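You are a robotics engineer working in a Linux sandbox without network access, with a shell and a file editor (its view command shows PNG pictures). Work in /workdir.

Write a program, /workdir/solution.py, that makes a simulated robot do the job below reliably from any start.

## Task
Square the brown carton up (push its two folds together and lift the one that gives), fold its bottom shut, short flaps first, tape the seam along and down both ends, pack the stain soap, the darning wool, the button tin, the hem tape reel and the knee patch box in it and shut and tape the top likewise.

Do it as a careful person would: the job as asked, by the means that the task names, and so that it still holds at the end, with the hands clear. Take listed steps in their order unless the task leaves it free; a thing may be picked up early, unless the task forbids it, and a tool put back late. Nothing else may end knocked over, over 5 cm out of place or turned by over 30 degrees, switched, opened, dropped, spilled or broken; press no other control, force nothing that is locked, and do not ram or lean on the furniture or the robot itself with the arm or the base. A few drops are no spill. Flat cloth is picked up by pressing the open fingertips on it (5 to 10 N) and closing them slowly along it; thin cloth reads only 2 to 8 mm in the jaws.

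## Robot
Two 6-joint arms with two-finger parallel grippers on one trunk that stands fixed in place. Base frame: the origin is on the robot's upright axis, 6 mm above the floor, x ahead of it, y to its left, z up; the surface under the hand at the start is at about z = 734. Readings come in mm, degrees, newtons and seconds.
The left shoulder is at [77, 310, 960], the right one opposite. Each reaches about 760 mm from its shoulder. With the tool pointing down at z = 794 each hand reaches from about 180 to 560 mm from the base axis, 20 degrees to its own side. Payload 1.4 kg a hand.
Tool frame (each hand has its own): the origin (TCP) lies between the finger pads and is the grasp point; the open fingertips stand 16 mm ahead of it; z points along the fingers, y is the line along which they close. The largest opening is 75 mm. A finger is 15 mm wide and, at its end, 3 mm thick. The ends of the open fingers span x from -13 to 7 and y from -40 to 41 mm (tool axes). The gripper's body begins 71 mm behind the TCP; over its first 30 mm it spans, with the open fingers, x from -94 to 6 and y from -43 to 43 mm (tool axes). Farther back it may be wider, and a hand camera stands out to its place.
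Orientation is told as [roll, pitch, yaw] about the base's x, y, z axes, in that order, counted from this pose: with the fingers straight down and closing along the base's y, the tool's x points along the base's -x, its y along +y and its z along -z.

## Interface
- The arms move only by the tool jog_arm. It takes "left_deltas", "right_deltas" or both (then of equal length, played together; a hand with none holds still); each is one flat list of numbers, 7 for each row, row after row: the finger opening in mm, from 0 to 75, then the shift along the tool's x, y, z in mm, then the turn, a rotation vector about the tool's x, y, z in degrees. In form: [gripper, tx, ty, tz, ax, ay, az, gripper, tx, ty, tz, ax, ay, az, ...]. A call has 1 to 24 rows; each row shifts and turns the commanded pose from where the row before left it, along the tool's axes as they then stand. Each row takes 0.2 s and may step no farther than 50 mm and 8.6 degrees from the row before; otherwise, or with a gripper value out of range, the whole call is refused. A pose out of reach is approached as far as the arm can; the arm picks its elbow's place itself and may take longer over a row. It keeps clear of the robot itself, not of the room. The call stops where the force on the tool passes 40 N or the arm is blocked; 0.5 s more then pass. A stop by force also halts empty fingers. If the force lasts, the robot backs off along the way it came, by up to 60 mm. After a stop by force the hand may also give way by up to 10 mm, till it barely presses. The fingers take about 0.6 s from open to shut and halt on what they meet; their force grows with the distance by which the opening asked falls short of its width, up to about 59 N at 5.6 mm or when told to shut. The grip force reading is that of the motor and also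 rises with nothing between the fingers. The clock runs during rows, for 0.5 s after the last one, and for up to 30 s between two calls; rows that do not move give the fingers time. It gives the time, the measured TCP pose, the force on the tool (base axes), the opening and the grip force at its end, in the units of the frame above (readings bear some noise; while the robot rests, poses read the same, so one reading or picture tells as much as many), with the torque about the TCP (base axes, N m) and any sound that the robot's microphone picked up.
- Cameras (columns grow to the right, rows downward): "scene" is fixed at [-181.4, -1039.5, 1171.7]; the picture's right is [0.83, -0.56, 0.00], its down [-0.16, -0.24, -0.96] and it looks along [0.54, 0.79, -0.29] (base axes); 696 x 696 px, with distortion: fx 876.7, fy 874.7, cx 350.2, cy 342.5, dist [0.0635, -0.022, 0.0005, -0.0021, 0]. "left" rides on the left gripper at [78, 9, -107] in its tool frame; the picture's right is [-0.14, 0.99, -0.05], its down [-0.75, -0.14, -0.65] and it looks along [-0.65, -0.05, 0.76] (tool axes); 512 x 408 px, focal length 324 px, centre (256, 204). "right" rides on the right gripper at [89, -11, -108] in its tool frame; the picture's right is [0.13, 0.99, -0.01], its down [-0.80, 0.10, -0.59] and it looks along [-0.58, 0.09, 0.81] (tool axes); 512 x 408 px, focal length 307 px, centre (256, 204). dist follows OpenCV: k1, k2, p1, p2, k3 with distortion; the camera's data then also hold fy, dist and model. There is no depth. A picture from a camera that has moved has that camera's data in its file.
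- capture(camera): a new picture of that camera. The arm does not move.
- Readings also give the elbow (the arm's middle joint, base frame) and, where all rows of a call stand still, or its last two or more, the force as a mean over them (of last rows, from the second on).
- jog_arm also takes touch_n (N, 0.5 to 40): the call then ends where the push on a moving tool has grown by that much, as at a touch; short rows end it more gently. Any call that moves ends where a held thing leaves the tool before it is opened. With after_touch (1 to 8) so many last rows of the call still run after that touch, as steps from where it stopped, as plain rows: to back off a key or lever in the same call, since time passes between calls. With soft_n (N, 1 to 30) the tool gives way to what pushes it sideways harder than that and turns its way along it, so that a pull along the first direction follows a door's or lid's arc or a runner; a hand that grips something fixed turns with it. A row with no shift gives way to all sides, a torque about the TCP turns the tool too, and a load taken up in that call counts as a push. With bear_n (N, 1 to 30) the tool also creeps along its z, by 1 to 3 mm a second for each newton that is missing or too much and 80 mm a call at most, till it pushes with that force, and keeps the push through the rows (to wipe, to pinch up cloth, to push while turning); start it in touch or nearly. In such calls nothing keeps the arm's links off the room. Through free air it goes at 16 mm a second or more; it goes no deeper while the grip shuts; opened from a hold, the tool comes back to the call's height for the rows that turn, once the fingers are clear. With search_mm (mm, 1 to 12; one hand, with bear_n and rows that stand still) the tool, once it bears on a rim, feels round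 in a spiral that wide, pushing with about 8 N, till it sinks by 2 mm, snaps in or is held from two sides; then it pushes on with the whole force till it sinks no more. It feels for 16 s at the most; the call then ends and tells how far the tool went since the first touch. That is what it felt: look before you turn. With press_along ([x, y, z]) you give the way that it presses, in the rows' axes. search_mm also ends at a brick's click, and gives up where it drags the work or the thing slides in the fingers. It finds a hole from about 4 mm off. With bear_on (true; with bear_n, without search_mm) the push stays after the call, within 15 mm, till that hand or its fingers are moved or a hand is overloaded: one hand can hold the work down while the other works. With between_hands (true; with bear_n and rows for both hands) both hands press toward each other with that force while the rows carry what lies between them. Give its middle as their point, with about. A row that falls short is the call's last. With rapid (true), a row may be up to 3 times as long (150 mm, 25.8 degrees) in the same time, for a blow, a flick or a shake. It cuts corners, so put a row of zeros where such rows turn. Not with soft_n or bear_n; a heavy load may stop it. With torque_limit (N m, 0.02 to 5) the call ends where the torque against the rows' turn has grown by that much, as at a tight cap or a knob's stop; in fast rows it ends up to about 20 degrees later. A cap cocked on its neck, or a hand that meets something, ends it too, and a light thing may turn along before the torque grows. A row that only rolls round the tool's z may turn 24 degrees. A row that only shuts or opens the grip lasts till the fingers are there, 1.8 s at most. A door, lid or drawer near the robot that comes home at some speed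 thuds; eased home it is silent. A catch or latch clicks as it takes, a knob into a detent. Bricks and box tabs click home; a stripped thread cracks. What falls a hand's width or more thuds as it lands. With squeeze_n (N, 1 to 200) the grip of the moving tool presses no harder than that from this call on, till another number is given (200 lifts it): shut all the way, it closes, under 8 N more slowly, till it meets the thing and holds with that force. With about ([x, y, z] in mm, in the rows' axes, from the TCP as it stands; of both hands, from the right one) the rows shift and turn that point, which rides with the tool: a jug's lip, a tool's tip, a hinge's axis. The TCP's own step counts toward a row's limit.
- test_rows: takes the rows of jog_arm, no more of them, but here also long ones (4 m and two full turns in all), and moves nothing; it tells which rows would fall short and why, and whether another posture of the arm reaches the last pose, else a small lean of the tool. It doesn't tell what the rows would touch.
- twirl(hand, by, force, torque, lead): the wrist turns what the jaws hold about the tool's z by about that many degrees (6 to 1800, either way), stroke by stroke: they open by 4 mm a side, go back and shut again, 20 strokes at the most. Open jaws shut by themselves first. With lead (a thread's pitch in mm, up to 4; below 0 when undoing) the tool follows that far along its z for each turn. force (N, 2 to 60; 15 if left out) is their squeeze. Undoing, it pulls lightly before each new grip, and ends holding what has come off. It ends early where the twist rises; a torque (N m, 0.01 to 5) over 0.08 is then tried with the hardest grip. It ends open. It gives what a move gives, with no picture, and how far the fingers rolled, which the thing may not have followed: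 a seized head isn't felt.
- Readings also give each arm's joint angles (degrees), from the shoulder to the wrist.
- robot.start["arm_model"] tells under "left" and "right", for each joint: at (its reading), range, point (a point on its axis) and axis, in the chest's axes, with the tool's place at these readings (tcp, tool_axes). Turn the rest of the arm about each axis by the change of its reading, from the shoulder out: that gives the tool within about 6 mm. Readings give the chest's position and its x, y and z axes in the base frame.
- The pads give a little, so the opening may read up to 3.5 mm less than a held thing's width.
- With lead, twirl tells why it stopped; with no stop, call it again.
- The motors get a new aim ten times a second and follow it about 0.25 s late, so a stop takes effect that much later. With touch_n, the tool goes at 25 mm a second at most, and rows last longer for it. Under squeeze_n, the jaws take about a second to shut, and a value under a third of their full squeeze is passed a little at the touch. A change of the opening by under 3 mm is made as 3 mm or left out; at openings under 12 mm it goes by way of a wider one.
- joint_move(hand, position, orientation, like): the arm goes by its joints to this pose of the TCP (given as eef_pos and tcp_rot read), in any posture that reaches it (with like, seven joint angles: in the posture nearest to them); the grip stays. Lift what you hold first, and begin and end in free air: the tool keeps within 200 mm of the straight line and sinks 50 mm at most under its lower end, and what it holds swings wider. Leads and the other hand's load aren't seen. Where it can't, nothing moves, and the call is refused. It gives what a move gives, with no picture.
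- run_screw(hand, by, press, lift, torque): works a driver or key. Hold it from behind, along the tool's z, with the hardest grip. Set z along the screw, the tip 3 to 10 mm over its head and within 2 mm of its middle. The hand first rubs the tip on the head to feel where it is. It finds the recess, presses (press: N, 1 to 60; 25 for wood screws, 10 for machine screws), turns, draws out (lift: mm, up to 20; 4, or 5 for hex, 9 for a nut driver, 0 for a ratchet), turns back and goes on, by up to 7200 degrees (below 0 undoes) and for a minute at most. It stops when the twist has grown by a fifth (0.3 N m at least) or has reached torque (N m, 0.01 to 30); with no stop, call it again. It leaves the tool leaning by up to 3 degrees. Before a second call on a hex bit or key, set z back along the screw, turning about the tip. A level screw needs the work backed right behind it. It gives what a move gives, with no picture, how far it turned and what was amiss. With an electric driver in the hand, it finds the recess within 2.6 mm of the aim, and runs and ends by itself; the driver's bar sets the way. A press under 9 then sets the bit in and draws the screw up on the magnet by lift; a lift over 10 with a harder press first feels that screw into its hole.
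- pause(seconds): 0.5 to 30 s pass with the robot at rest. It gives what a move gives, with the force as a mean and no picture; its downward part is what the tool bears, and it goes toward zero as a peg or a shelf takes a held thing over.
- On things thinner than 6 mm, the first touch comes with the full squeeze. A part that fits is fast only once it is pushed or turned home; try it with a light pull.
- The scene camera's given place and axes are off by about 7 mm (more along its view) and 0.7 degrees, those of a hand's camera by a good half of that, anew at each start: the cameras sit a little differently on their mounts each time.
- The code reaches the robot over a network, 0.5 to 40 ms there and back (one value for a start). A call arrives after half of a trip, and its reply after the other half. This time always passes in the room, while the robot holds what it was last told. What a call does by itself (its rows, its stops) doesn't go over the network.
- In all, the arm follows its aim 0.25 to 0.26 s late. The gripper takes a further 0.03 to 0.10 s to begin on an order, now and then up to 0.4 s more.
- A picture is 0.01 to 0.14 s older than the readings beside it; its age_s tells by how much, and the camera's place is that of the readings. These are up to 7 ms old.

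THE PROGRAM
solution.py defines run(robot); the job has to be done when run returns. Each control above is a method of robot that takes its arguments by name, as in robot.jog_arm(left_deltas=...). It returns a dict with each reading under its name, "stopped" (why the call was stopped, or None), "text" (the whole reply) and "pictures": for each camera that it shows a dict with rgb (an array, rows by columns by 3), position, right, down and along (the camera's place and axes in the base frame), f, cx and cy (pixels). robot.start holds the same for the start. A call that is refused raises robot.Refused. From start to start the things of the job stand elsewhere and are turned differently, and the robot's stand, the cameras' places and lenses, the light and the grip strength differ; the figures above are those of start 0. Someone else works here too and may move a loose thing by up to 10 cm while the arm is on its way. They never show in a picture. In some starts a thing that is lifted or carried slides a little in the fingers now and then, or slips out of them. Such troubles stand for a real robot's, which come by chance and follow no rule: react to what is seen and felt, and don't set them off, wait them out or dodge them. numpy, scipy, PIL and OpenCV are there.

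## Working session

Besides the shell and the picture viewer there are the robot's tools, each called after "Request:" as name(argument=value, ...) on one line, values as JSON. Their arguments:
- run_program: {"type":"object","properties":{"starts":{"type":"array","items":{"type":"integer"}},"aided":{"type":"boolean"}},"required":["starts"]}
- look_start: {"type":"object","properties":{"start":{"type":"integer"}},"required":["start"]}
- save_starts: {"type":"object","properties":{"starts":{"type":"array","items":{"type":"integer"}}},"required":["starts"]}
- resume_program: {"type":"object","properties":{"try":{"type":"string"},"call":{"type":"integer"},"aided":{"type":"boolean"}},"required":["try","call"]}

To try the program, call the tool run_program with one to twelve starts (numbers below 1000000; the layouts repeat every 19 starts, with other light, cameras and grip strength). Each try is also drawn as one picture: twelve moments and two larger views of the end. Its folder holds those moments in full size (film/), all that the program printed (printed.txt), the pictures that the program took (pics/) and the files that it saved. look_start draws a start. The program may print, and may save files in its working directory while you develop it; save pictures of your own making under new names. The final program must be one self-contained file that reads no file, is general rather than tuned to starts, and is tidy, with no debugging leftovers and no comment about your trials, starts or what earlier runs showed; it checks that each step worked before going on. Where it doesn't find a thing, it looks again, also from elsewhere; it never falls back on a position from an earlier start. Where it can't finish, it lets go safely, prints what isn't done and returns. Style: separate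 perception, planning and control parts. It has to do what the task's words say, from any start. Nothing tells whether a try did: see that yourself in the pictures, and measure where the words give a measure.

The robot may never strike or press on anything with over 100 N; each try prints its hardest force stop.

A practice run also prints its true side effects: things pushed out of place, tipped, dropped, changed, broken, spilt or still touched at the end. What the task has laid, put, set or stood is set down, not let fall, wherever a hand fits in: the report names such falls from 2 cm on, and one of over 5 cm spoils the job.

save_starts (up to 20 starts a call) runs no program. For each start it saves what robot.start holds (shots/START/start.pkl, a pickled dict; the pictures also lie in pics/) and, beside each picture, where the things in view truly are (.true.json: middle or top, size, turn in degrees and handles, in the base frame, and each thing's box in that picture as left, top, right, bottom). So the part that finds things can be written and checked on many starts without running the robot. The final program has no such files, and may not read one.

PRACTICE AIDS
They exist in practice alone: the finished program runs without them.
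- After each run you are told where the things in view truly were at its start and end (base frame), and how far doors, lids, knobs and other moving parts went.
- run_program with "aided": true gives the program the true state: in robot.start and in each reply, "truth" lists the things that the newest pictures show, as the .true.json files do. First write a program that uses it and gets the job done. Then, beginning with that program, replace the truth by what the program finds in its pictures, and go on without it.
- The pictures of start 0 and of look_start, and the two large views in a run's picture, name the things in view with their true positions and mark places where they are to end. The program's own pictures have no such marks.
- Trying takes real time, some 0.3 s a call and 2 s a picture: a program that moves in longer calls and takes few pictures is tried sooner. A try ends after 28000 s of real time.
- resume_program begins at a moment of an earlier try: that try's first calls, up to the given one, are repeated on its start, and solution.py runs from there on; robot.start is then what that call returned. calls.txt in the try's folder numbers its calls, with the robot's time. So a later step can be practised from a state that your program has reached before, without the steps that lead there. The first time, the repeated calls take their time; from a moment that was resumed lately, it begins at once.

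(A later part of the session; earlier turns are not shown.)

```bash
cd /workdir; cat src/75_bench.py src/90_job.py
```

```text
# ============================================================== control: getting about and looking

VANTAGES = ({'left': (115, 42), 'right': (-135, 48)}, {'left': (140, 55), 'right': (-175, 55)},
            {'left': (90, 35), 'right': (-100, 45)})


class Moved(Trouble):
    """A thing is no longer where a move was planned for."""


class Bench(Motion):
    """Moves the arms round what is known of the scene, and looks to keep that knowledge fresh."""

    def __init__(self, robot):
        super().__init__(robot)
        self.left, self.right = self.arms.values()
        self.scene = None

    def space(self, hand, opening=None):
        arm = self.arms[hand]
        if self.scene is None:
            return replace(unseen_space(hand), other=self.other_arm(hand))
        blocks = self.scene.blocks(arm.held and arm.held.name) + self.scene.carton.blocks()
        return Space(hand, arm.balls(arm.gap if opening is None else opening), self.scene.floor, blocks,
                     self.other_arm(hand))

    def go(self, hand, goal, opening=None):
        self.travel(self.space(hand, opening), goal, opening, pace=20 if self.arms[hand].held else 32)

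    def park(self, hand):
        self.go(hand, forward(hand, PARKED[hand]))

    def make_room(self, hand, poses):
        """Park the other arm if it is in the way of these poses."""
        space, q = replace(self.space(hand), floor=0, blocks=[]), inverse(hand, poses)
        if np.any(space.clearance(q) < np.minimum(replace(space, other=None).clearance(q), 30)):
            self.park(OTHER[hand])

    def back_off(self):
        """Stop pushing, let go of the carton and draw the hands out of whatever they are in."""
        for hand, arm in self.arms.items():
            arm.point = TIP
            if norm(arm.miss) > 12:
                arm.restart_aim()
            with suppress(Trouble):
                if arm.pinching or arm.push.any():
                    self.move(hand, opening=30 if arm.pinching else None, push=0 * Z, rows=4)
                arm.pinching = False
                if self.space(hand).clearance(arm.joints) < 10:
                    direction = Z if arm.held else unit(.3 * Z - axis(arm.aim, 'z'))
                    self.move(hand, way_out(self.space(hand), arm.aim, direction, (20, 20, 20))[1:], pace=14)

    def survey(self):
        """Look at the table from many postures, to calibrate the arms and to find everything."""
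        views = []
        for seed in range(3):
            for hand, arm in self.arms.items():
                self.park(OTHER[hand])
                for pose in survey_postures(self.space(hand), arm.mount, arm.joints, 14, seed):
                    self.go(hand, pose, 75)
                    views.append(self.view(hand))
            errors = calibrate(views)
            self.scene = errors and find_scene([view.corrected(errors[view.hand]) for view in views])
            if self.scene:
                for hand, arm in self.arms.items():
                    arm.correct(errors[hand])
                return
        raise Trouble('the things of the job were not found')

    def look(self, hand, target, azimuth, elevation, distance):
        """A picture of the target; a hand that is well placed for it stays where it is."""
        arm = self.arms[hand]
        space = replace(self.space(hand, 75), other=None)
        pose = plan_look(space, arm.mount, target, azimuth, elevation, distance, arm.aim)
        if pose is not arm.aim:
            self.make_room(hand, pose)
            self.go(hand, pose, None if arm.held else 75)
        return self.view(hand)

    def watch(self):
        """Come clear of the carton and find it anew with both cameras; returns their pictures."""
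        guesses = self.scene.doubts or [self.scene.carton]
        target, views = place(guesses[0].pose), []
        self.back_off()
        for vantage in VANTAGES:
            views += [self.look(hand, target, *vantage[hand], 400) for hand in HANDS]
            found = find_carton(views, self.scene, guesses)
            if found:
                self.scene.carton, self.scene.doubts = found, []
                return views
        raise Trouble('the carton was not found')

    def approach(self, expected, **goals):
        """Bring hands to poses and openings beside the carton, and see that it is still there."""
        for hand, (pose, opening) in goals.items():
            if hand == next(iter(goals)):
                self.make_room(hand, pose)
            self.go(hand, pose, opening)
        if not still_there([self.view(hand) for hand in HANDS], self.scene, self.scene.carton):
            raise Moved('the carton has moved')
        self.scene.doubts = [expected, self.scene.carton]

    def pinch(self, hand):
        self.arms[hand].pinching = True
        self.move(hand, opening=0, rows=4, rest=2, squeeze_n=200)
        if not 1 < self.arms[hand].gap < 12:
            raise Trouble('the fingers missed the flap')

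    def unpinch(self, hand, opening):
        self.move(hand, opening=opening, rows=2, rest=1)
        self.arms[hand].pinching = False

    def attempt(self, act, *details):
        """Try a move on the carton and look at what came of it."""
        for _ in range(4):
            moved = False
            try:
                act(self, *details)
            except Trouble as trouble:
                print(f'Setback: {trouble}.')
                moved = isinstance(trouble, Moved)
            views = self.watch()
            if not moved:
                break
        return views

    def until(self, done, act, *details, tries=3):
        """Repeat a move till the carton is seen to be as wanted."""
        for _ in range(tries):
            if not done(self.scene.carton):
                self.attempt(act, *details)
        if not done(self.scene.carton):
            raise Trouble(f"could not {act.__name__.replace('_', ' ')}")
# ============================================================== the job

def square_up(bench):
    bench.until(lambda carton: carton.corner > 9, lift_the_fold, tries=4)
    bench.until(lambda carton: carton.corner > 77, push_the_folds_together)
    bench.until(lambda carton: carton.pose[2, 2] > .9, stand_the_carton_up)


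def bring_to(bench, x, y, yaw):
    def there(carton):
        return norm(place(carton.pose)[:2] - (x, y)) < 22 and abs(wrap(heading(carton.pose) - yaw, 180)) < 8
    bench.until(there, slide_the_carton, x, y, yaw)


def fold_shut(bench):
    scene = bench.scene
    for _ in range(3):
        for k in SHORT:
            bring_to(bench, *scene.sideways)
            bench.until(lambda carton, k=k: carton.upper[k] > 60, fold_a_short_flap, k)
        for k in reversed(SHORT):
            bring_to(bench, *scene.sideways)
            bench.attempt(crease_a_short_flap, k)
            bench.until(lambda carton, k=k: carton.upper[k] > 80, crease_a_short_flap, k)
        bench.until(lambda carton: taping_ease(scene, carton.lid[None])[0] > -1, slide_the_carton,
                    *plan_taping_place(scene), tries=4)
        bench.attempt(fold_the_long_flaps)
        if min(scene.carton.upper) > 35:
            return
    raise Trouble('the long flaps do not fold')


def tape(bench):
    for _ in range(3):
        if is_taped(bench.attempt(tape_the_seam), bench.scene):
            return
    raise Trouble('the tape does not hold')


def turn_over(bench):
    scene = bench.scene
    bench.until(lambda carton: carton.pose[2, 2] < .5, tip_the_carton, *scene.halfway)
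    bench.until(lambda carton: carton.pose[2, 2] < -.9, tip_the_carton, *scene.upturned)
    scene.carton = scene.carton.other_end()


def pack_all(bench):
    scene = bench.scene
    bring_to(bench, *scene.sideways)
    for name in GOODS:
        for _ in range(6):
            try:
                pack(bench, name)
            except Trouble as trouble:
                print(f'Setback: {trouble}.')
                bench.back_off()
            if scene.holds(scene.things[name]) and scene.holds(locate(bench, name)):
                break
        else:
            raise Trouble(f'the {name} is not in the carton')
    bench.watch()


STEPS = (('find the things', Bench.survey), ('square the carton up', square_up),
         ('fold the bottom shut', fold_shut), ('tape the bottom', tape), ('turn the carton over', turn_over),
         ('pack the goods', pack_all), ('fold the top shut', fold_shut), ('tape the top', tape))


def run(robot):
    bench = Bench(robot)
    for k, (_, step) in enumerate(STEPS):
        try:
            step(bench)
        except Trouble as trouble:
            print(f"Not done: {', '.join(what for what, _ in STEPS[k:])} ({trouble}).")
            bench.back_off()
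            break
    else:
        print('The carton is packed and sealed.')
    for hand in HANDS:
        with suppress(Trouble):
            bench.park(hand)
```

```bash
cd /workdir; cat src/80_carton.py
```

```text
# ============================================================== control: working the carton

def fading(push, *shares):
    return push * vec(*shares)[:, None]


def lift_the_fold(bench):
    """Pin the lower layer, push the right fold toward the left one and lift it, so that the carton stays ajar."""
    scene, left, right = bench.scene, bench.left, bench.right
    ledge, ramp, fold = plan_ledge(scene), plan_lift(scene), scene.carton.left_fold
    across, table = axis(fold, 'x'), fold[2, 3]
    bench.approach(scene.carton.lying(fold, 15), right=(ramp(0, 16, 30), WIDE_FORK), left=(ledge(-140, 25), 0))
    left.point, right.point = LEDGE_CORNER, OUTER_TIP
    bench.play({'left': Move(ledge(-140, 0), push=-2 * Z), 'right': Move(ramp(0, 16, -2), push=-2 * Z)}, pace=6, rest=1)
    left_low, right_low = left.tip[2] - table, right.tip[2] - table - 1.5
    height = left_low + 6
    bench.move('left', ledge(-138, height), push=0 * Z, rows=3)
    for y in range(-134, -113, 4):
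        height += .8 * np.clip(table + left_low + 8 - left.tip[2], -3, 3)
        bench.move('left', ledge(y, height), rows=2)
    bench.move('left', ledge(y, left_low + 3), push=-4 * Z, rows=4)
    bench.move('left', push=-13 * Z, rows=5)
    pinned = left.tip[2]
    bench.move('right', ramp(0, -3, right_low), push=-across - Z, pace=6)
    bench.play({'left': Move(push=3 * across - 13 * Z), 'right': Move(ramp(0, -6, right_low), push=-5.5 * across - Z)},
               rows=4)
    lift = 0
    for corner in (3, 8, 14, 21, 29, 38, 47):
        inward = np.interp(corner, (30, 58), (5.5, 4.5)) * across
        lift = np.clip(lift + .3 * right.miss[2] + (corner < 15), -2, 4)
        bench.play({'left': Move(push=.6 * inward - 13 * Z),
                    'right': Move(ramp(corner, -6, right_low), push=lift * Z - inward)}, pace=6, rows=3)
        if norm(right.miss) > 28 or left.tip[2] > pinned + 6:
            break
    bench.move('right', ramp(corner * vec(.83, .66, .5, .35), -6), push=fading(right.push, .6, .3, 0, 0), pace=6)
    bench.move('left', push=-2 * Z, rows=3)
    bench.move('right', ramp(.35 * corner, 16, 6))
    bench.move('left', ledge(vec(-138, -150), vec(left_low + 6, 30)), push=0 * Z)


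def push_the_folds_together(bench):
    """Open the carton well past square, so that it springs back to square."""
    scene, left, right = bench.scene, bench.left, bench.right
    on_left, on_right, fold, squared = plan_squaring(scene)
    ajar = scene.carton.corner
    bench.approach(squared, right=(on_right(ajar, 15, 30), FORK), left=(on_left(ajar, 15, 30), 0))
    right.point = INNER_TIP

    def push(corner, left_push, right_push, out=0):
        bench.play({'left': Move(on_left(corner, out), push=left_push),
                    'right': Move(on_right(corner, out), push=right_push)}, pace=6, rows=3)

    across = axis(fold(ajar), 'x')
    push(ajar, -2 * Z, -.5 * Z, 15)
    push(ajar, 2 * across - 2 * Z, -2 * across - .7 * Z)
    left_bias = right_bias = 0 * Z
    for corner in (ajar + 6, ajar + 13, *np.arange(108, ajar + 19, -11.5)[::-1]):
        slope = WIDTH * sin(corner) / (LENGTH - 15 + WIDTH * cos(corner))
        turning = min((corner - ajar) / 4, np.interp(corner, (25, 100), (2.6, 4.2)))
        squeeze, across = turning / (sin(corner) - slope * cos(corner)), axis(fold(corner), 'x')
        push(corner, (squeeze * (1 - .3 * slope) - right_bias @ across) * across - 2 * Z + left_bias,
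             right_bias - squeeze * (across + slope * Z))
        if max(norm(left.miss), norm(right.miss)) > 40:
            raise Trouble('the folds did not give')
        left_bias = left_bias + .5 * left.spring(left.miss) * (1 - Z)
        right_bias = right_bias + .5 * right.spring(right.miss)

    def onward(corner):
        return Z * cos(corner) - across * sin(corner)

    def bearing_down(corner, turning):
        return (Z + .2 * across) * np.clip(turning / ((Z + .2 * across) @ onward(corner)), -12, 0)

    turning = right.push @ onward(corner)
    push(corner, 0 * Z, bearing_down(corner, turning))
    scene.carton = scene.carton.lying(fold(corner), corner)
    bench.move('left', way_out(bench.space('left'), left.aim, -axis(left.aim, 'z'), (30, 30)))
    bench.park('left')
    for corner in (116, 124, 132, 138):
        bench.move('right', on_right(corner), push=bearing_down(corner, max(turning, 2)), pace=6, rows=3)
        turning += .1 * right.miss @ onward(corner)
    bench.move('right', on_right(np.linspace(125, 75, 6)), push=fading(right.push, .85, .7, .5, .2, 0, 0), pace=6)
    bench.move('right', on_right(75, 10, 30))


def stand_the_carton_up(bench):
    way_in, poses, stood = plan_standing(bench.scene)
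    bench.make_room('right', poses)
    bench.approach(stood, right=(way_in[0], 60))
    bench.move('right', np.r_[way_in[1:], poses[:1]], rest=1)
    bench.pinch('right')
    bench.move('right', poses[1:], rows=3)
    bench.unpinch('right', 40)
    bench.scene.carton = stood
    bench.move('right', way_out(bench.space('right'), poses[-1], Z, (25, 30)), pace=8)


def slide_the_carton(bench, x, y, yaw):
    way_in, poses, slid = plan_slide(bench.scene, x, y, yaw)
    bench.make_room('right', poses)
    bench.approach(slid, right=(way_in[0], 40))
    bench.move('right', way_in[1], pace=8)
    bench.pinch('right')
    bench.move('right', poses[1:], pace=12, rest=2)
    bench.unpinch('right', 40)
    bench.move('right', poses[-1] @ inv(way_in[1]) @ way_in[0])


def fold_a_short_flap(bench, k):
    """Bend it in a pinch, then press it on, always downward, so that the carton does not slide."""
    carton, right = bench.scene.carton, bench.right
    tool, first = plan_fold(bench.scene, k), min(carton.upper[k], PINCHED_TO)

    def down(angle):
        outward = np.interp(angle, (20, 48, 57, 90, 130), (0, .33, .22, 0, -.25))
        return -Z - outward[..., None] * axis(carton.wall(k), 'y')

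    bench.approach(replace(carton.folded([k], 82), corner=90), right=(tool(first, 30), 40))
    bench.move('right', tool(first), pace=8)
    bench.pinch('right')
    angles = np.linspace(first, PINCHED_TO, 6)[1:]
    bench.move('right', tool(angles), push=fading(down(angles), 3, 4, 5, 6, 7), pace=6, rest=1)
    angles = np.linspace(PINCHED_TO + 1, PRESSED_TO, 13)
    bench.move('right', tool(angles[0]), fold_gap(angles[0]), rest=2)
    right.pinching = False
    for angle in angles[1:]:
        bench.move('right', tool(angle), fold_gap(angle), np.clip(.7 - right.force[2], 5, 11) * down(angle),
                   pace=12, rows=2)
        if norm(right.miss) > 24:
            break
    back = tool(angle - vec(15, 30, 45), turned_as=angle)
    bench.move('right', np.r_[back, shift(20 * Z) @ back[-1:]], push=fading(right.push, .55, .2, 0, 0), pace=6)


def crease_a_short_flap(bench, k):
    """Squeeze it toward its wall, so that it stays down and lets the long flaps pass."""
    opening, half = 62, (180 - TUCKED_TO) / 2
    tool = plan_tuck(bench.scene, k, opening)
    bench.approach(bench.scene.carton.folded([k], 88), right=(tool(80)[0], opening))
    bench.move('right', tool(50, 25, 0), push=fading(-Z, 1, 3, 3.5), pace=7, rest=1)
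    if norm(bench.right.miss) < 20:
        bench.move('right', opening=116 * sin(half) + 2 * BOARD * cos(half), push=-2.5 * Z, rows=4, rest=1)
        bench.move('right', opening=opening, rows=2)
    bench.move('right', tool(25, 50, 80), push=fading(-Z, 1, 0, 0), pace=8)


def fold_the_long_flaps(bench):
    """Push both in at once, so that the pushes balance."""
    carton = bench.scene.carton
    flaps = side_flaps(carton)
    tools = {hand: plan_long_flap(bench.scene, hand) for hand in reversed(HANDS)}
    first = {hand: carton.upper[k] for hand, k in flaps.items()}

    def bending(hand, angle):
        return -np.interp(angle - first[hand], (0, 10, 30), (0, 3.5, 6)) * axis(carton.flap(flaps[hand], angle), 'y')

    bench.approach(carton.folded(LONG, 48), **{hand: (tool(first[hand], 25), 0) for hand, tool in tools.items()})
    bench.play({hand: Move(tool(first[hand])) for hand, tool in tools.items()}, pace=6)
    reached = dict(first)
    for share in (.05, .09, .14, .19, .26, .34, .43, .52, .63, .74, .86, 1):
        moves = {}
        for hand, arm in bench.arms.items():
            angle = first[hand] + share * (88 - first[hand])
            push = arm.push + .7 * arm.spring(arm.miss) + bending(hand, angle) - bending(hand, reached[hand])
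            moves[hand], reached[hand] = Move(tools[hand](angle), push=at_most(push, 13)), angle
        bench.play(moves, pace=4, rows=2)
        if max(norm(arm.miss) for arm in bench.arms.values()) > 35:
            raise Trouble('the long flaps jam')
    bench.play({hand: Move(tool(vec(70, 55, 45, 40), vec(0, 0, 0, 20)), push=fading(bench.arms[hand].push, .5, 0, 0, 0))
                for hand, tool in tools.items()}, pace=6)


def tip_the_carton(bench, x, y, yaw):
    """Lift it between both hands and give it a quarter turn, its top going away from the robot."""
    carton, opening = bench.scene.carton, 60
    poses, grips = plan_quarter_turn(bench.scene, x, y, yaw, opening)

    def hold(poses, squeeze, lift=0, off=0, **timing):
        bench.play({hand: Move(poses @ grips[hand](off), push=lift * Z - squeeze * axis(carton.moved(poses).wall(k), 'y'))
                    for hand, k in side_flaps(carton).items()}, **timing)

    bench.approach(carton.moved(poses[-1]), **{hand: (carton.pose @ grips[hand](25), opening) for hand in reversed(HANDS)})
    hold(carton.pose, 1, pace=6)
    hold(carton.pose, 6, rows=4)
    hold(poses[1], 6, .5, rows=4)
    hold(poses[2:-1], 6, .5, pace=9)
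    hold(poses[-1], 6, -.7, rows=5)
    hold(poses[-1], 0, rows=4)
    hold(poses[-1], 0, off=25, pace=6)
```

```bash
cd /workdir; cat src/00_head.py src/10_arm.py src/20_things.py
```

```text
"""Square, close, tape, pack and seal a carton with a two-armed robot.

Units are mm, degrees and newtons. Poses are 4 x 4 matrices in the base frame;
most functions also take stacks of them.
"""
from collections import namedtuple
from contextlib import suppress
from dataclasses import dataclass, replace
from functools import cached_property
from itertools import product

import cv2
import numpy as np
from scipy.spatial.transform import Rotation

# ============================================================== geometry

X, Y, Z = np.eye(3)
inv = np.linalg.inv


def vec(*parts):
    return np.stack(np.broadcast_arrays(*parts), -1).astype(float)


def norm(v):
    return np.linalg.norm(v, axis=-1)


def unit(v):
    return v / norm(v)[..., None]


def cos(angle):
    return np.cos(np.radians(angle))


def sin(angle):
    return np.sin(np.radians(angle))


def atan2(y, x):
    return np.degrees(np.arctan2(y, x))


def acos(x):
    return np.degrees(np.arccos(np.clip(x, -1, 1)))


def wrap(angle, period=360):
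    return (angle + period / 2) % period - period / 2


def shift(*v):
    """Pose that shifts by a vector, or by x, y, z."""
    v = np.asarray(v[0], float) if len(v) == 1 else vec(*v)
    pose = np.tile(np.eye(4), v.shape[:-1] + (1, 1))
    pose[..., :3, 3] = v
    return pose


def turn(axis, angle):
    """Pose that turns about the axis 'x', 'y' or 'z'."""
    i, j = {'x': (1, 2), 'y': (2, 0), 'z': (0, 1)}[axis]
    pose = np.tile(np.eye(4), np.shape(angle) + (1, 1))
    pose[..., i, i] = pose[..., j, j] = cos(angle)
    pose[..., j, i] = sin(angle)
    pose[..., i, j] = -pose[..., j, i]
    return pose


def spin(rotvec):
    """Pose that turns by a rotation vector."""
    rotvec = np.array(rotvec, float)
    pose = np.tile(np.eye(4), rotvec.shape[:-1] + (1, 1))
    axes = Rotation.from_rotvec(rotvec.reshape(-1, 3), degrees=True).as_matrix()
    pose[..., :3, :3] = axes.reshape(rotvec.shape + (3,))
    return pose


def rotvec_of(pose):
    axes = np.array(pose[..., :3, :3]).reshape(-1, 3, 3)
    return Rotation.from_matrix(axes).as_rotvec(degrees=True).reshape(pose.shape[:-2] + (3,))


def frame(origin, z, x):
    """Pose with its z along z and its x as near to x as can be."""
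    origin, z, x = np.broadcast_arrays(origin, z, x)
    z = unit(z)
    y = unit(np.cross(z, x))
    pose = shift(origin)
    pose[..., :3, :3] = np.stack([np.cross(y, z), y, z], -1)
    return pose


def place(pose):
    return pose[..., :3, 3]


def axis(pose, name):
    return pose[..., :3, 'xyz'.index(name)]


def heading(pose):
    return atan2(pose[..., 1, 0], pose[..., 0, 0])


def apply(pose, points):
    """One point, or rows of points, carried from the pose's frame into the outer one."""
    points = np.asarray(points, float)
    if points.ndim == 1:
        return pose[..., :3, :3] @ points + place(pose)
    return points @ np.swapaxes(pose[..., :3, :3], -1, -2) + pose[..., None, :3, 3]


def between(a, b, s):
    """Poses at the fractions s of the straight way from a to b."""
    s = np.asarray(s, float)[..., None]
    return shift(s * (place(b) - place(a))) @ a @ spin(s * rotvec_of(inv(a) @ b))


def level(pose, height=None):
    """The pose without its lean, at its own height or another."""
    return shift(*place(pose)[:2], pose[2, 3] if height is None else height) @ turn('z', heading(pose))


def over(value, limit):
    return np.maximum(value - limit, 0)


def at_most(v, size):
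    return v * size / max(norm(v), size)


Block = namedtuple('Block', 'pose half paint drum', defaults=(None, False))
CORNERS = np.array(list(product((-1, 1), repeat=3)))


def corners_of(blocks):
    return np.concatenate([apply(block.pose, CORNERS * block.half) for block in blocks], -2)


def block_distance(points, blocks):
    """Signed distance from each point to the nearest block; a drum is round about its z."""
    x, y, z = np.ascontiguousarray(np.moveaxis(points, -1, 0), np.float32)
    nearest = np.full(x.shape, np.inf, np.float32)
    for pose, half, _, drum in blocks:
        back = np.moveaxis(np.float32(inv(pose)), (-2, -1), (0, 1))[..., None]
        u, v, w = (np.abs(a * x + b * y + c * z + d) for a, b, c, d in back[:3])
        if drum:
            u, v = np.sqrt(u * u + v * v), 0 * v
        u, v, w = u - float(half[0]), v - float(half[1]), w - float(half[2])
        outside = np.sqrt(over(u, 0)**2 + over(v, 0)**2 + over(w, 0)**2)
        nearest = np.minimum(nearest, outside + np.minimum(np.maximum(np.maximum(u, v), w), 0))
    return nearest


def best_of(score, spread, start=0, rounds=8, count=120):
    """Parameters with the highest score, and that score, by a narrowing random search."""
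    rng = np.random.default_rng(0)
    spread = np.array(spread, float)
    kept = np.atleast_2d(start + 0 * spread)
    for k in range(rounds):
        size = count * (3 if k == 0 else 1)
        trials = kept[rng.integers(len(kept), size=size)] + rng.normal(size=(size, len(spread))) * spread * .62**k
        trials = np.r_[kept, trials]
        scores = score(trials)
        kept = trials[np.argsort(-scores)[:rounds + 1 - k]]
    return kept[0], scores.max()


class Trouble(Exception):
    """A step that could not be done."""
# ============================================================== model: arms

HANDS = ('left', 'right')
OTHER = {'left': 'right', 'right': 'left'}
SHOULDER = {'left': vec(60, 300, 960), 'right': vec(60, -300, 960)}
LINKS = (((0, 0, 0), 'z'), ((20, 0, 0), 'y'), ((0, 0, 264), 'y'),
         ((245, 0, 60), 'y'), ((74, 0, 0), 'z'), ((0, 0, 0), 'x'))
FLANGE = shift(166.3, 0, -44) @ turn('y', 90)
LOWEST = vec(-140, -88, -66, -88, -88, -118)
HIGHEST = vec(140, 118, 85, 88, 88, 118)
STIFFNESS = np.radians(vec(80, 80, 80, 10, 10, 10))    # N m for each degree of lag
FRICTION = vec(.25, 1.15, 1.0, 1.15, .7, .8)           # lag that overcomes a joint's friction
FLEX = vec(0, .03, .02, .35, .25, .3)                  # unread bending, degrees for each N m
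PLAY = vec(.18, .15, .15, .06, .18, 0)                 # unread backlash
TIP = vec(-6, 0, 16)                                   # shut fingertips, in the tool frame
BODY = [Block(shift(-28, 0, 660), vec(200, 447, 200)), Block(shift(-40, 0, 1300), vec(60, 40, 500)),
        Block(shift(60, 300, 920), vec(55, 55, 100)), Block(shift(60, -300, 920), vec(55, 55, 100))]


def chain(hand, q):
    """Poses of the six joints and of the tool."""
    poses = [shift(SHOULDER[hand])]
    for k, (offset, name) in enumerate(LINKS):
        poses.append(poses[-1] @ shift(offset) @ turn(name, q[..., k]))
    return poses[1:] + [poses[-1] @ FLANGE]


def forward(hand, q):
    return chain(hand, q)[-1]


def inverse(hand, tool):
    """Joint angles with the elbow up; beyond reach the elbow is past its range."""
    wrist = tool @ inv(FLANGE)
    w = place(wrist) - SHOULDER[hand]
    q1 = atan2(w[..., 1], w[..., 0])
    m = turn('z', -q1) @ wrist
    pitch = atan2(-m[..., 2, 0], m[..., 0, 0])
    q5 = 90 - acos(m[..., 1, 0])
    q6 = atan2(-m[..., 1, 2], m[..., 1, 1])
    out = norm(w[..., :2]) - 20 - 74 * cos(pitch)
    up = w[..., 2] + 74 * sin(pitch)
    upper, fore, span = 264, np.hypot(245, 60), np.hypot(out, up)
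    q2 = 90 - atan2(up, out) - acos((upper**2 + span**2 - fore**2) / (2 * upper * span))
    q3 = 90 + atan2(60, 245) - acos((upper**2 + fore**2 - span**2) / (2 * upper * fore))
    q3 = q3 - np.maximum(span - upper - fore, 0)
    return vec(q1, q2, q3, pitch - q2 - q3, q5, q6)


def joint_room(q):
    return np.minimum(q - LOWEST, HIGHEST - q).min(-1)


def levers(poses, point):
    """Joint torques (6 x 3, N m) of unit forces at a point."""
    return np.stack([np.cross(axis(pose, name), point - place(pose))
                     for pose, (_, name) in zip(poses, LINKS)], -2) / 1000


def true_joints(hand, read, lag, zero):
    """Joint angles of the links, given those of the motors and their lag behind the command."""
    poses = chain(hand, read)
    at = [place(pose) for pose in poses]
    weights = (((at[1] + at[2]) / 2, 12.8), ((at[2] + at[3]) / 2, 8.8), (at[4], 4.4),
               (apply(poses[5], (40, 0, 0)), 3.9), (apply(poses[6], (-30, 0, -90)), 6.9))
    torque = -STIFFNESS * lag
    for link, (point, weight) in enumerate(weights, 1):
        torque = torque - weight * levers(poses, point)[..., 2] * (np.arange(6) <= link)
    return read + zero + FLEX * torque + PLAY * np.tanh(torque / vec(.2, .2, .2, .05, .05, .05))


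def hand_balls(hand, opening):
    """Balls (x, y, z, radius) that cover a hand and its camera, in the tool frame."""
    finger = [(-3, 1, 11, 4), (-7, 3, -15, 8), (-14, 5, -38, 13), (-10, 5, -60, 14), (-42, 5, -58, 14)]
    balls = [(x, side * (opening / 2 + y), z, r) for side in (1, -1) for x, y, z, r in finger]
    balls += [(x, y, -80, 12) for x in (-84, -58, -31, -4) for y in (-33, 0, 33)]
    balls += [(x, 0, x / 6 - 132, 8) for x in (5, 23, 41, 59)]
    balls += [(-44, 0, -120, 32), (-44, 0, -166, 36), (89, 8 if hand == 'left' else -8, -116, 19)]
    return np.array(balls, float)


def arm_balls(hand, q, carried):
    """Centres and radii of balls that cover the arm and the balls that its tool carries."""
    poses = chain(hand, q)
    shoulder, elbow, wrist = (place(pose) for pose in poses[1:4])
    links = [apply(poses[4], (0, 0, 46)), *(wrist + s * (elbow - wrist) for s in (0, .25, .5, .75, 1)),
             .6 * elbow + .4 * shoulder]
    centres = np.concatenate([apply(poses[6], carried[:, :3]), np.stack(links, -2)], -2)
    return centres, np.r_[carried[:, 3], 33, 40, 38, 38, 45, 55, 45]
# ============================================================== model: things

LENGTH, WIDTH, HEIGHT, FLAP, BOARD = 220, 150, 101.4, 75, 3.5
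SHORT, LONG = (0, 2), (1, 3)


@dataclass(frozen=True)
class Carton:
    """Frame at the middle of the walls, x along the long ones, z toward the end being worked on.

    Walls 0 to 3 face +x, +y, -x, -y. A flap's angle is 0 in line with its wall and 90 when shut.
    """
    pose: np.ndarray
    corner: float = 90.0
    upper: tuple = (0, 0, 0, 0)
    lower: tuple = (0, 0, 0, 0)

    def wall(self, k):
        """Frame in the middle of a wall: y outward, z as the carton's."""
        side = WIDTH / 2 * vec(cos(self.corner), sin(self.corner), 0)
        own = shift(side) if k % 2 else shift(LENGTH / 2, 0, 0) @ turn('z', self.corner - 180)
        return self.pose @ turn('z', 180 * (k // 2)) @ own @ shift(0, BOARD / 2, 0)

    def flap(self, k, angle=None, lower=False):
        """Frame on the middle of a flap's crease: y out of its outer face, z toward its free edge."""
        if angle is None:
            angle = (self.lower if lower else self.upper)[k]
        rise = HEIGHT / 2 - (0 if k % 2 else 4)
        return self.wall(k) @ turn('y', 180 * lower) @ shift(0, 0, rise) @ turn('x', angle)

    def wall_block(self, k):
        half = vec(LENGTH, BOARD, HEIGHT) / 2 if k % 2 else vec(WIDTH, BOARD, HEIGHT - 8) / 2
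        return Block(self.wall(k), half, 'card')

    def flap_block(self, k, angle=None, lower=False):
        return Block(self.flap(k, angle, lower) @ shift(0, 0, FLAP / 2),
                     vec((LENGTH if k % 2 else WIDTH) / 2 - 3, BOARD / 2, FLAP / 2), 'card')

    def blocks(self, without=()):
        return ([self.wall_block(k) for k in range(4)]
                + [self.flap_block(k, lower=True) for k in range(4)]
                + [self.flap_block(k) for k in range(4) if k not in without])

    def folded(self, flaps, angle):
        return replace(self, upper=tuple(angle if k in flaps else a for k, a in enumerate(self.upper)))

    def moved(self, pose):
        return replace(self, pose=pose)

    def other_end(self):
        """The same carton, told from its other end."""
        def mirrored(angles):
            return angles[2], angles[1], angles[0], angles[3]
        return Carton(self.pose @ turn('y', 180), 180 - self.corner, mirrored(self.lower), mirrored(self.upper))

    @property
    def left_fold(self):
        """While it lies on its side: frame under the left fold, x to the right fold, z up."""
        along, up = LENGTH / 2 + WIDTH / 2 * cos(self.corner), BOARD + WIDTH / 2 * sin(self.corner)
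        return self.pose @ turn('x', -90) @ shift(-along, 0, -up)

    def lying(self, left_fold, corner):
        carton = replace(self, pose=np.eye(4), corner=corner)
        return carton.moved(left_fold @ inv(carton.left_fold))

    @property
    def lid(self):
        """Frame on the middle of the shut long flaps, x along the seam toward the robot."""
        return self.pose @ shift(0, 0, (HEIGHT + BOARD) / 2) @ turn('z', 180 * (self.pose[..., 0, 0] > 0))


# The tape gun lies on its side: x runs from the handle to the roller, z up.
HANDLE, ROLL, ROLLER = vec(-93.5, -17.2, 0), vec(38.5, 7.5, 0), vec(141.5, -50.5, 0)
ROLLER_RADIUS = 12
GUN, TRAY = 'tape gun', 'tray'
GOODS = ('stain soap', 'darning wool', 'button tin', 'hem tape reel', 'knee patch box')
SHAPES = {
    GUN: [Block(shift(HANDLE), vec(60, 10, 17), 'red'), Block(shift(ROLL), vec(55, 55, 24), 'tape', True),
          Block(shift(ROLL), vec(38, 38, 25), 'red', True), Block(shift(ROLLER), vec(12, 12, 26), None, True),
          Block(shift(112, -12, 0), vec(24, 26, 29))],
    TRAY: [Block(np.eye(4), vec(145, 95, 3), 'wood')],
    'stain soap': [Block(np.eye(4), vec(75, 45, 28) / 2, 'yellow')],
    'darning wool': [Block(np.eye(4), vec(80, 50, 40) / 2, 'purple')],
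    'button tin': [Block(np.eye(4), vec(54, 54, 27) / 2, 'teal', True)],
    'hem tape reel': [Block(np.eye(4), vec(50, 50, 28) / 2, 'white', True)],
    'knee patch box': [Block(np.eye(4), vec(70, 45, 22) / 2, 'green')],
}


@dataclass(frozen=True)
class Thing:
    """A rigid thing; the goods are gripped across their y."""
    name: str
    pose: np.ndarray

    @property
    def half(self):
        return np.max([block.half for block in SHAPES[self.name]], 0)

    @property
    def handle(self):
        return place(SHAPES[self.name][0].pose)

    @property
    def width(self):
        return 2 * SHAPES[self.name][0].half[1]

    @property
    def weight(self):
        return 4.4 if self.name == GUN else .5

    @property
    def squeeze(self):
        return 200 if self.name == GUN else 10

    def moved(self, pose):
        return replace(self, pose=pose)

    def blocks(self):
        return [block._replace(pose=self.pose @ block.pose) for block in SHAPES[self.name]]

    def balls(self):
        """Balls that roughly fill the thing."""
        balls = []
        for pose, half, _, drum in self.blocks():
            radius = min(half.min(), 14)
            ring = np.arange(0, 360, 60)
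            spots = np.r_[vec(cos(ring), sin(ring), 1), vec(sin(ring), cos(ring), -1)] if drum else CORNERS
            centres = apply(pose, np.unique((spots * (half - radius) / 2).round() * 2, axis=0))
            balls += [(*centre, radius) for centre in centres]
        return np.array(balls)


class Scene:
    """Where everything is believed to be, and where the work is done."""

    def __init__(self, floor, carton, things):
        self.floor, self.carton, self.things = floor, carton, things
        self.doubts = []        # other ways in which the carton may stand, till it is seen again
        self.gun_place = things[GUN].pose
        far = max(570, corners_of(carton.blocks())[:, 0].max()) + 70
        self.backdrop = Block(shift(far, 0, floor) @ turn('y', 25) @ shift(200, 0, 0), vec(200, 900, 330))
        tray_side = corners_of(things[TRAY].blocks())[:, 1].min()
        line = min(tray_side - 110, -170)
        self.sideways = 425, min(tray_side - 150, -195), -85
        self.halfway, self.upturned = (465, line, -17), (445, line, -13)

    def blocks(self, without=None):
        """All but the carton."""
        bodies = [thing for name, thing in self.things.items() if name != without] + self.doubts
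        return [self.backdrop] + [block for body in bodies for block in body.blocks()]

    def standing(self, carton, x, y, yaw):
        """The carton upright on the table at that place."""
        carton = carton.moved(shift(x, y, 0) @ turn('z', yaw))
        return carton.moved(shift(0, 0, self.floor - corners_of(carton.blocks())[:, 2].min()) @ carton.pose)

    def holds(self, thing):
        return (np.abs(apply(inv(self.carton.pose), place(thing.pose))) < vec(LENGTH, WIDTH, HEIGHT) / 2).all()
```

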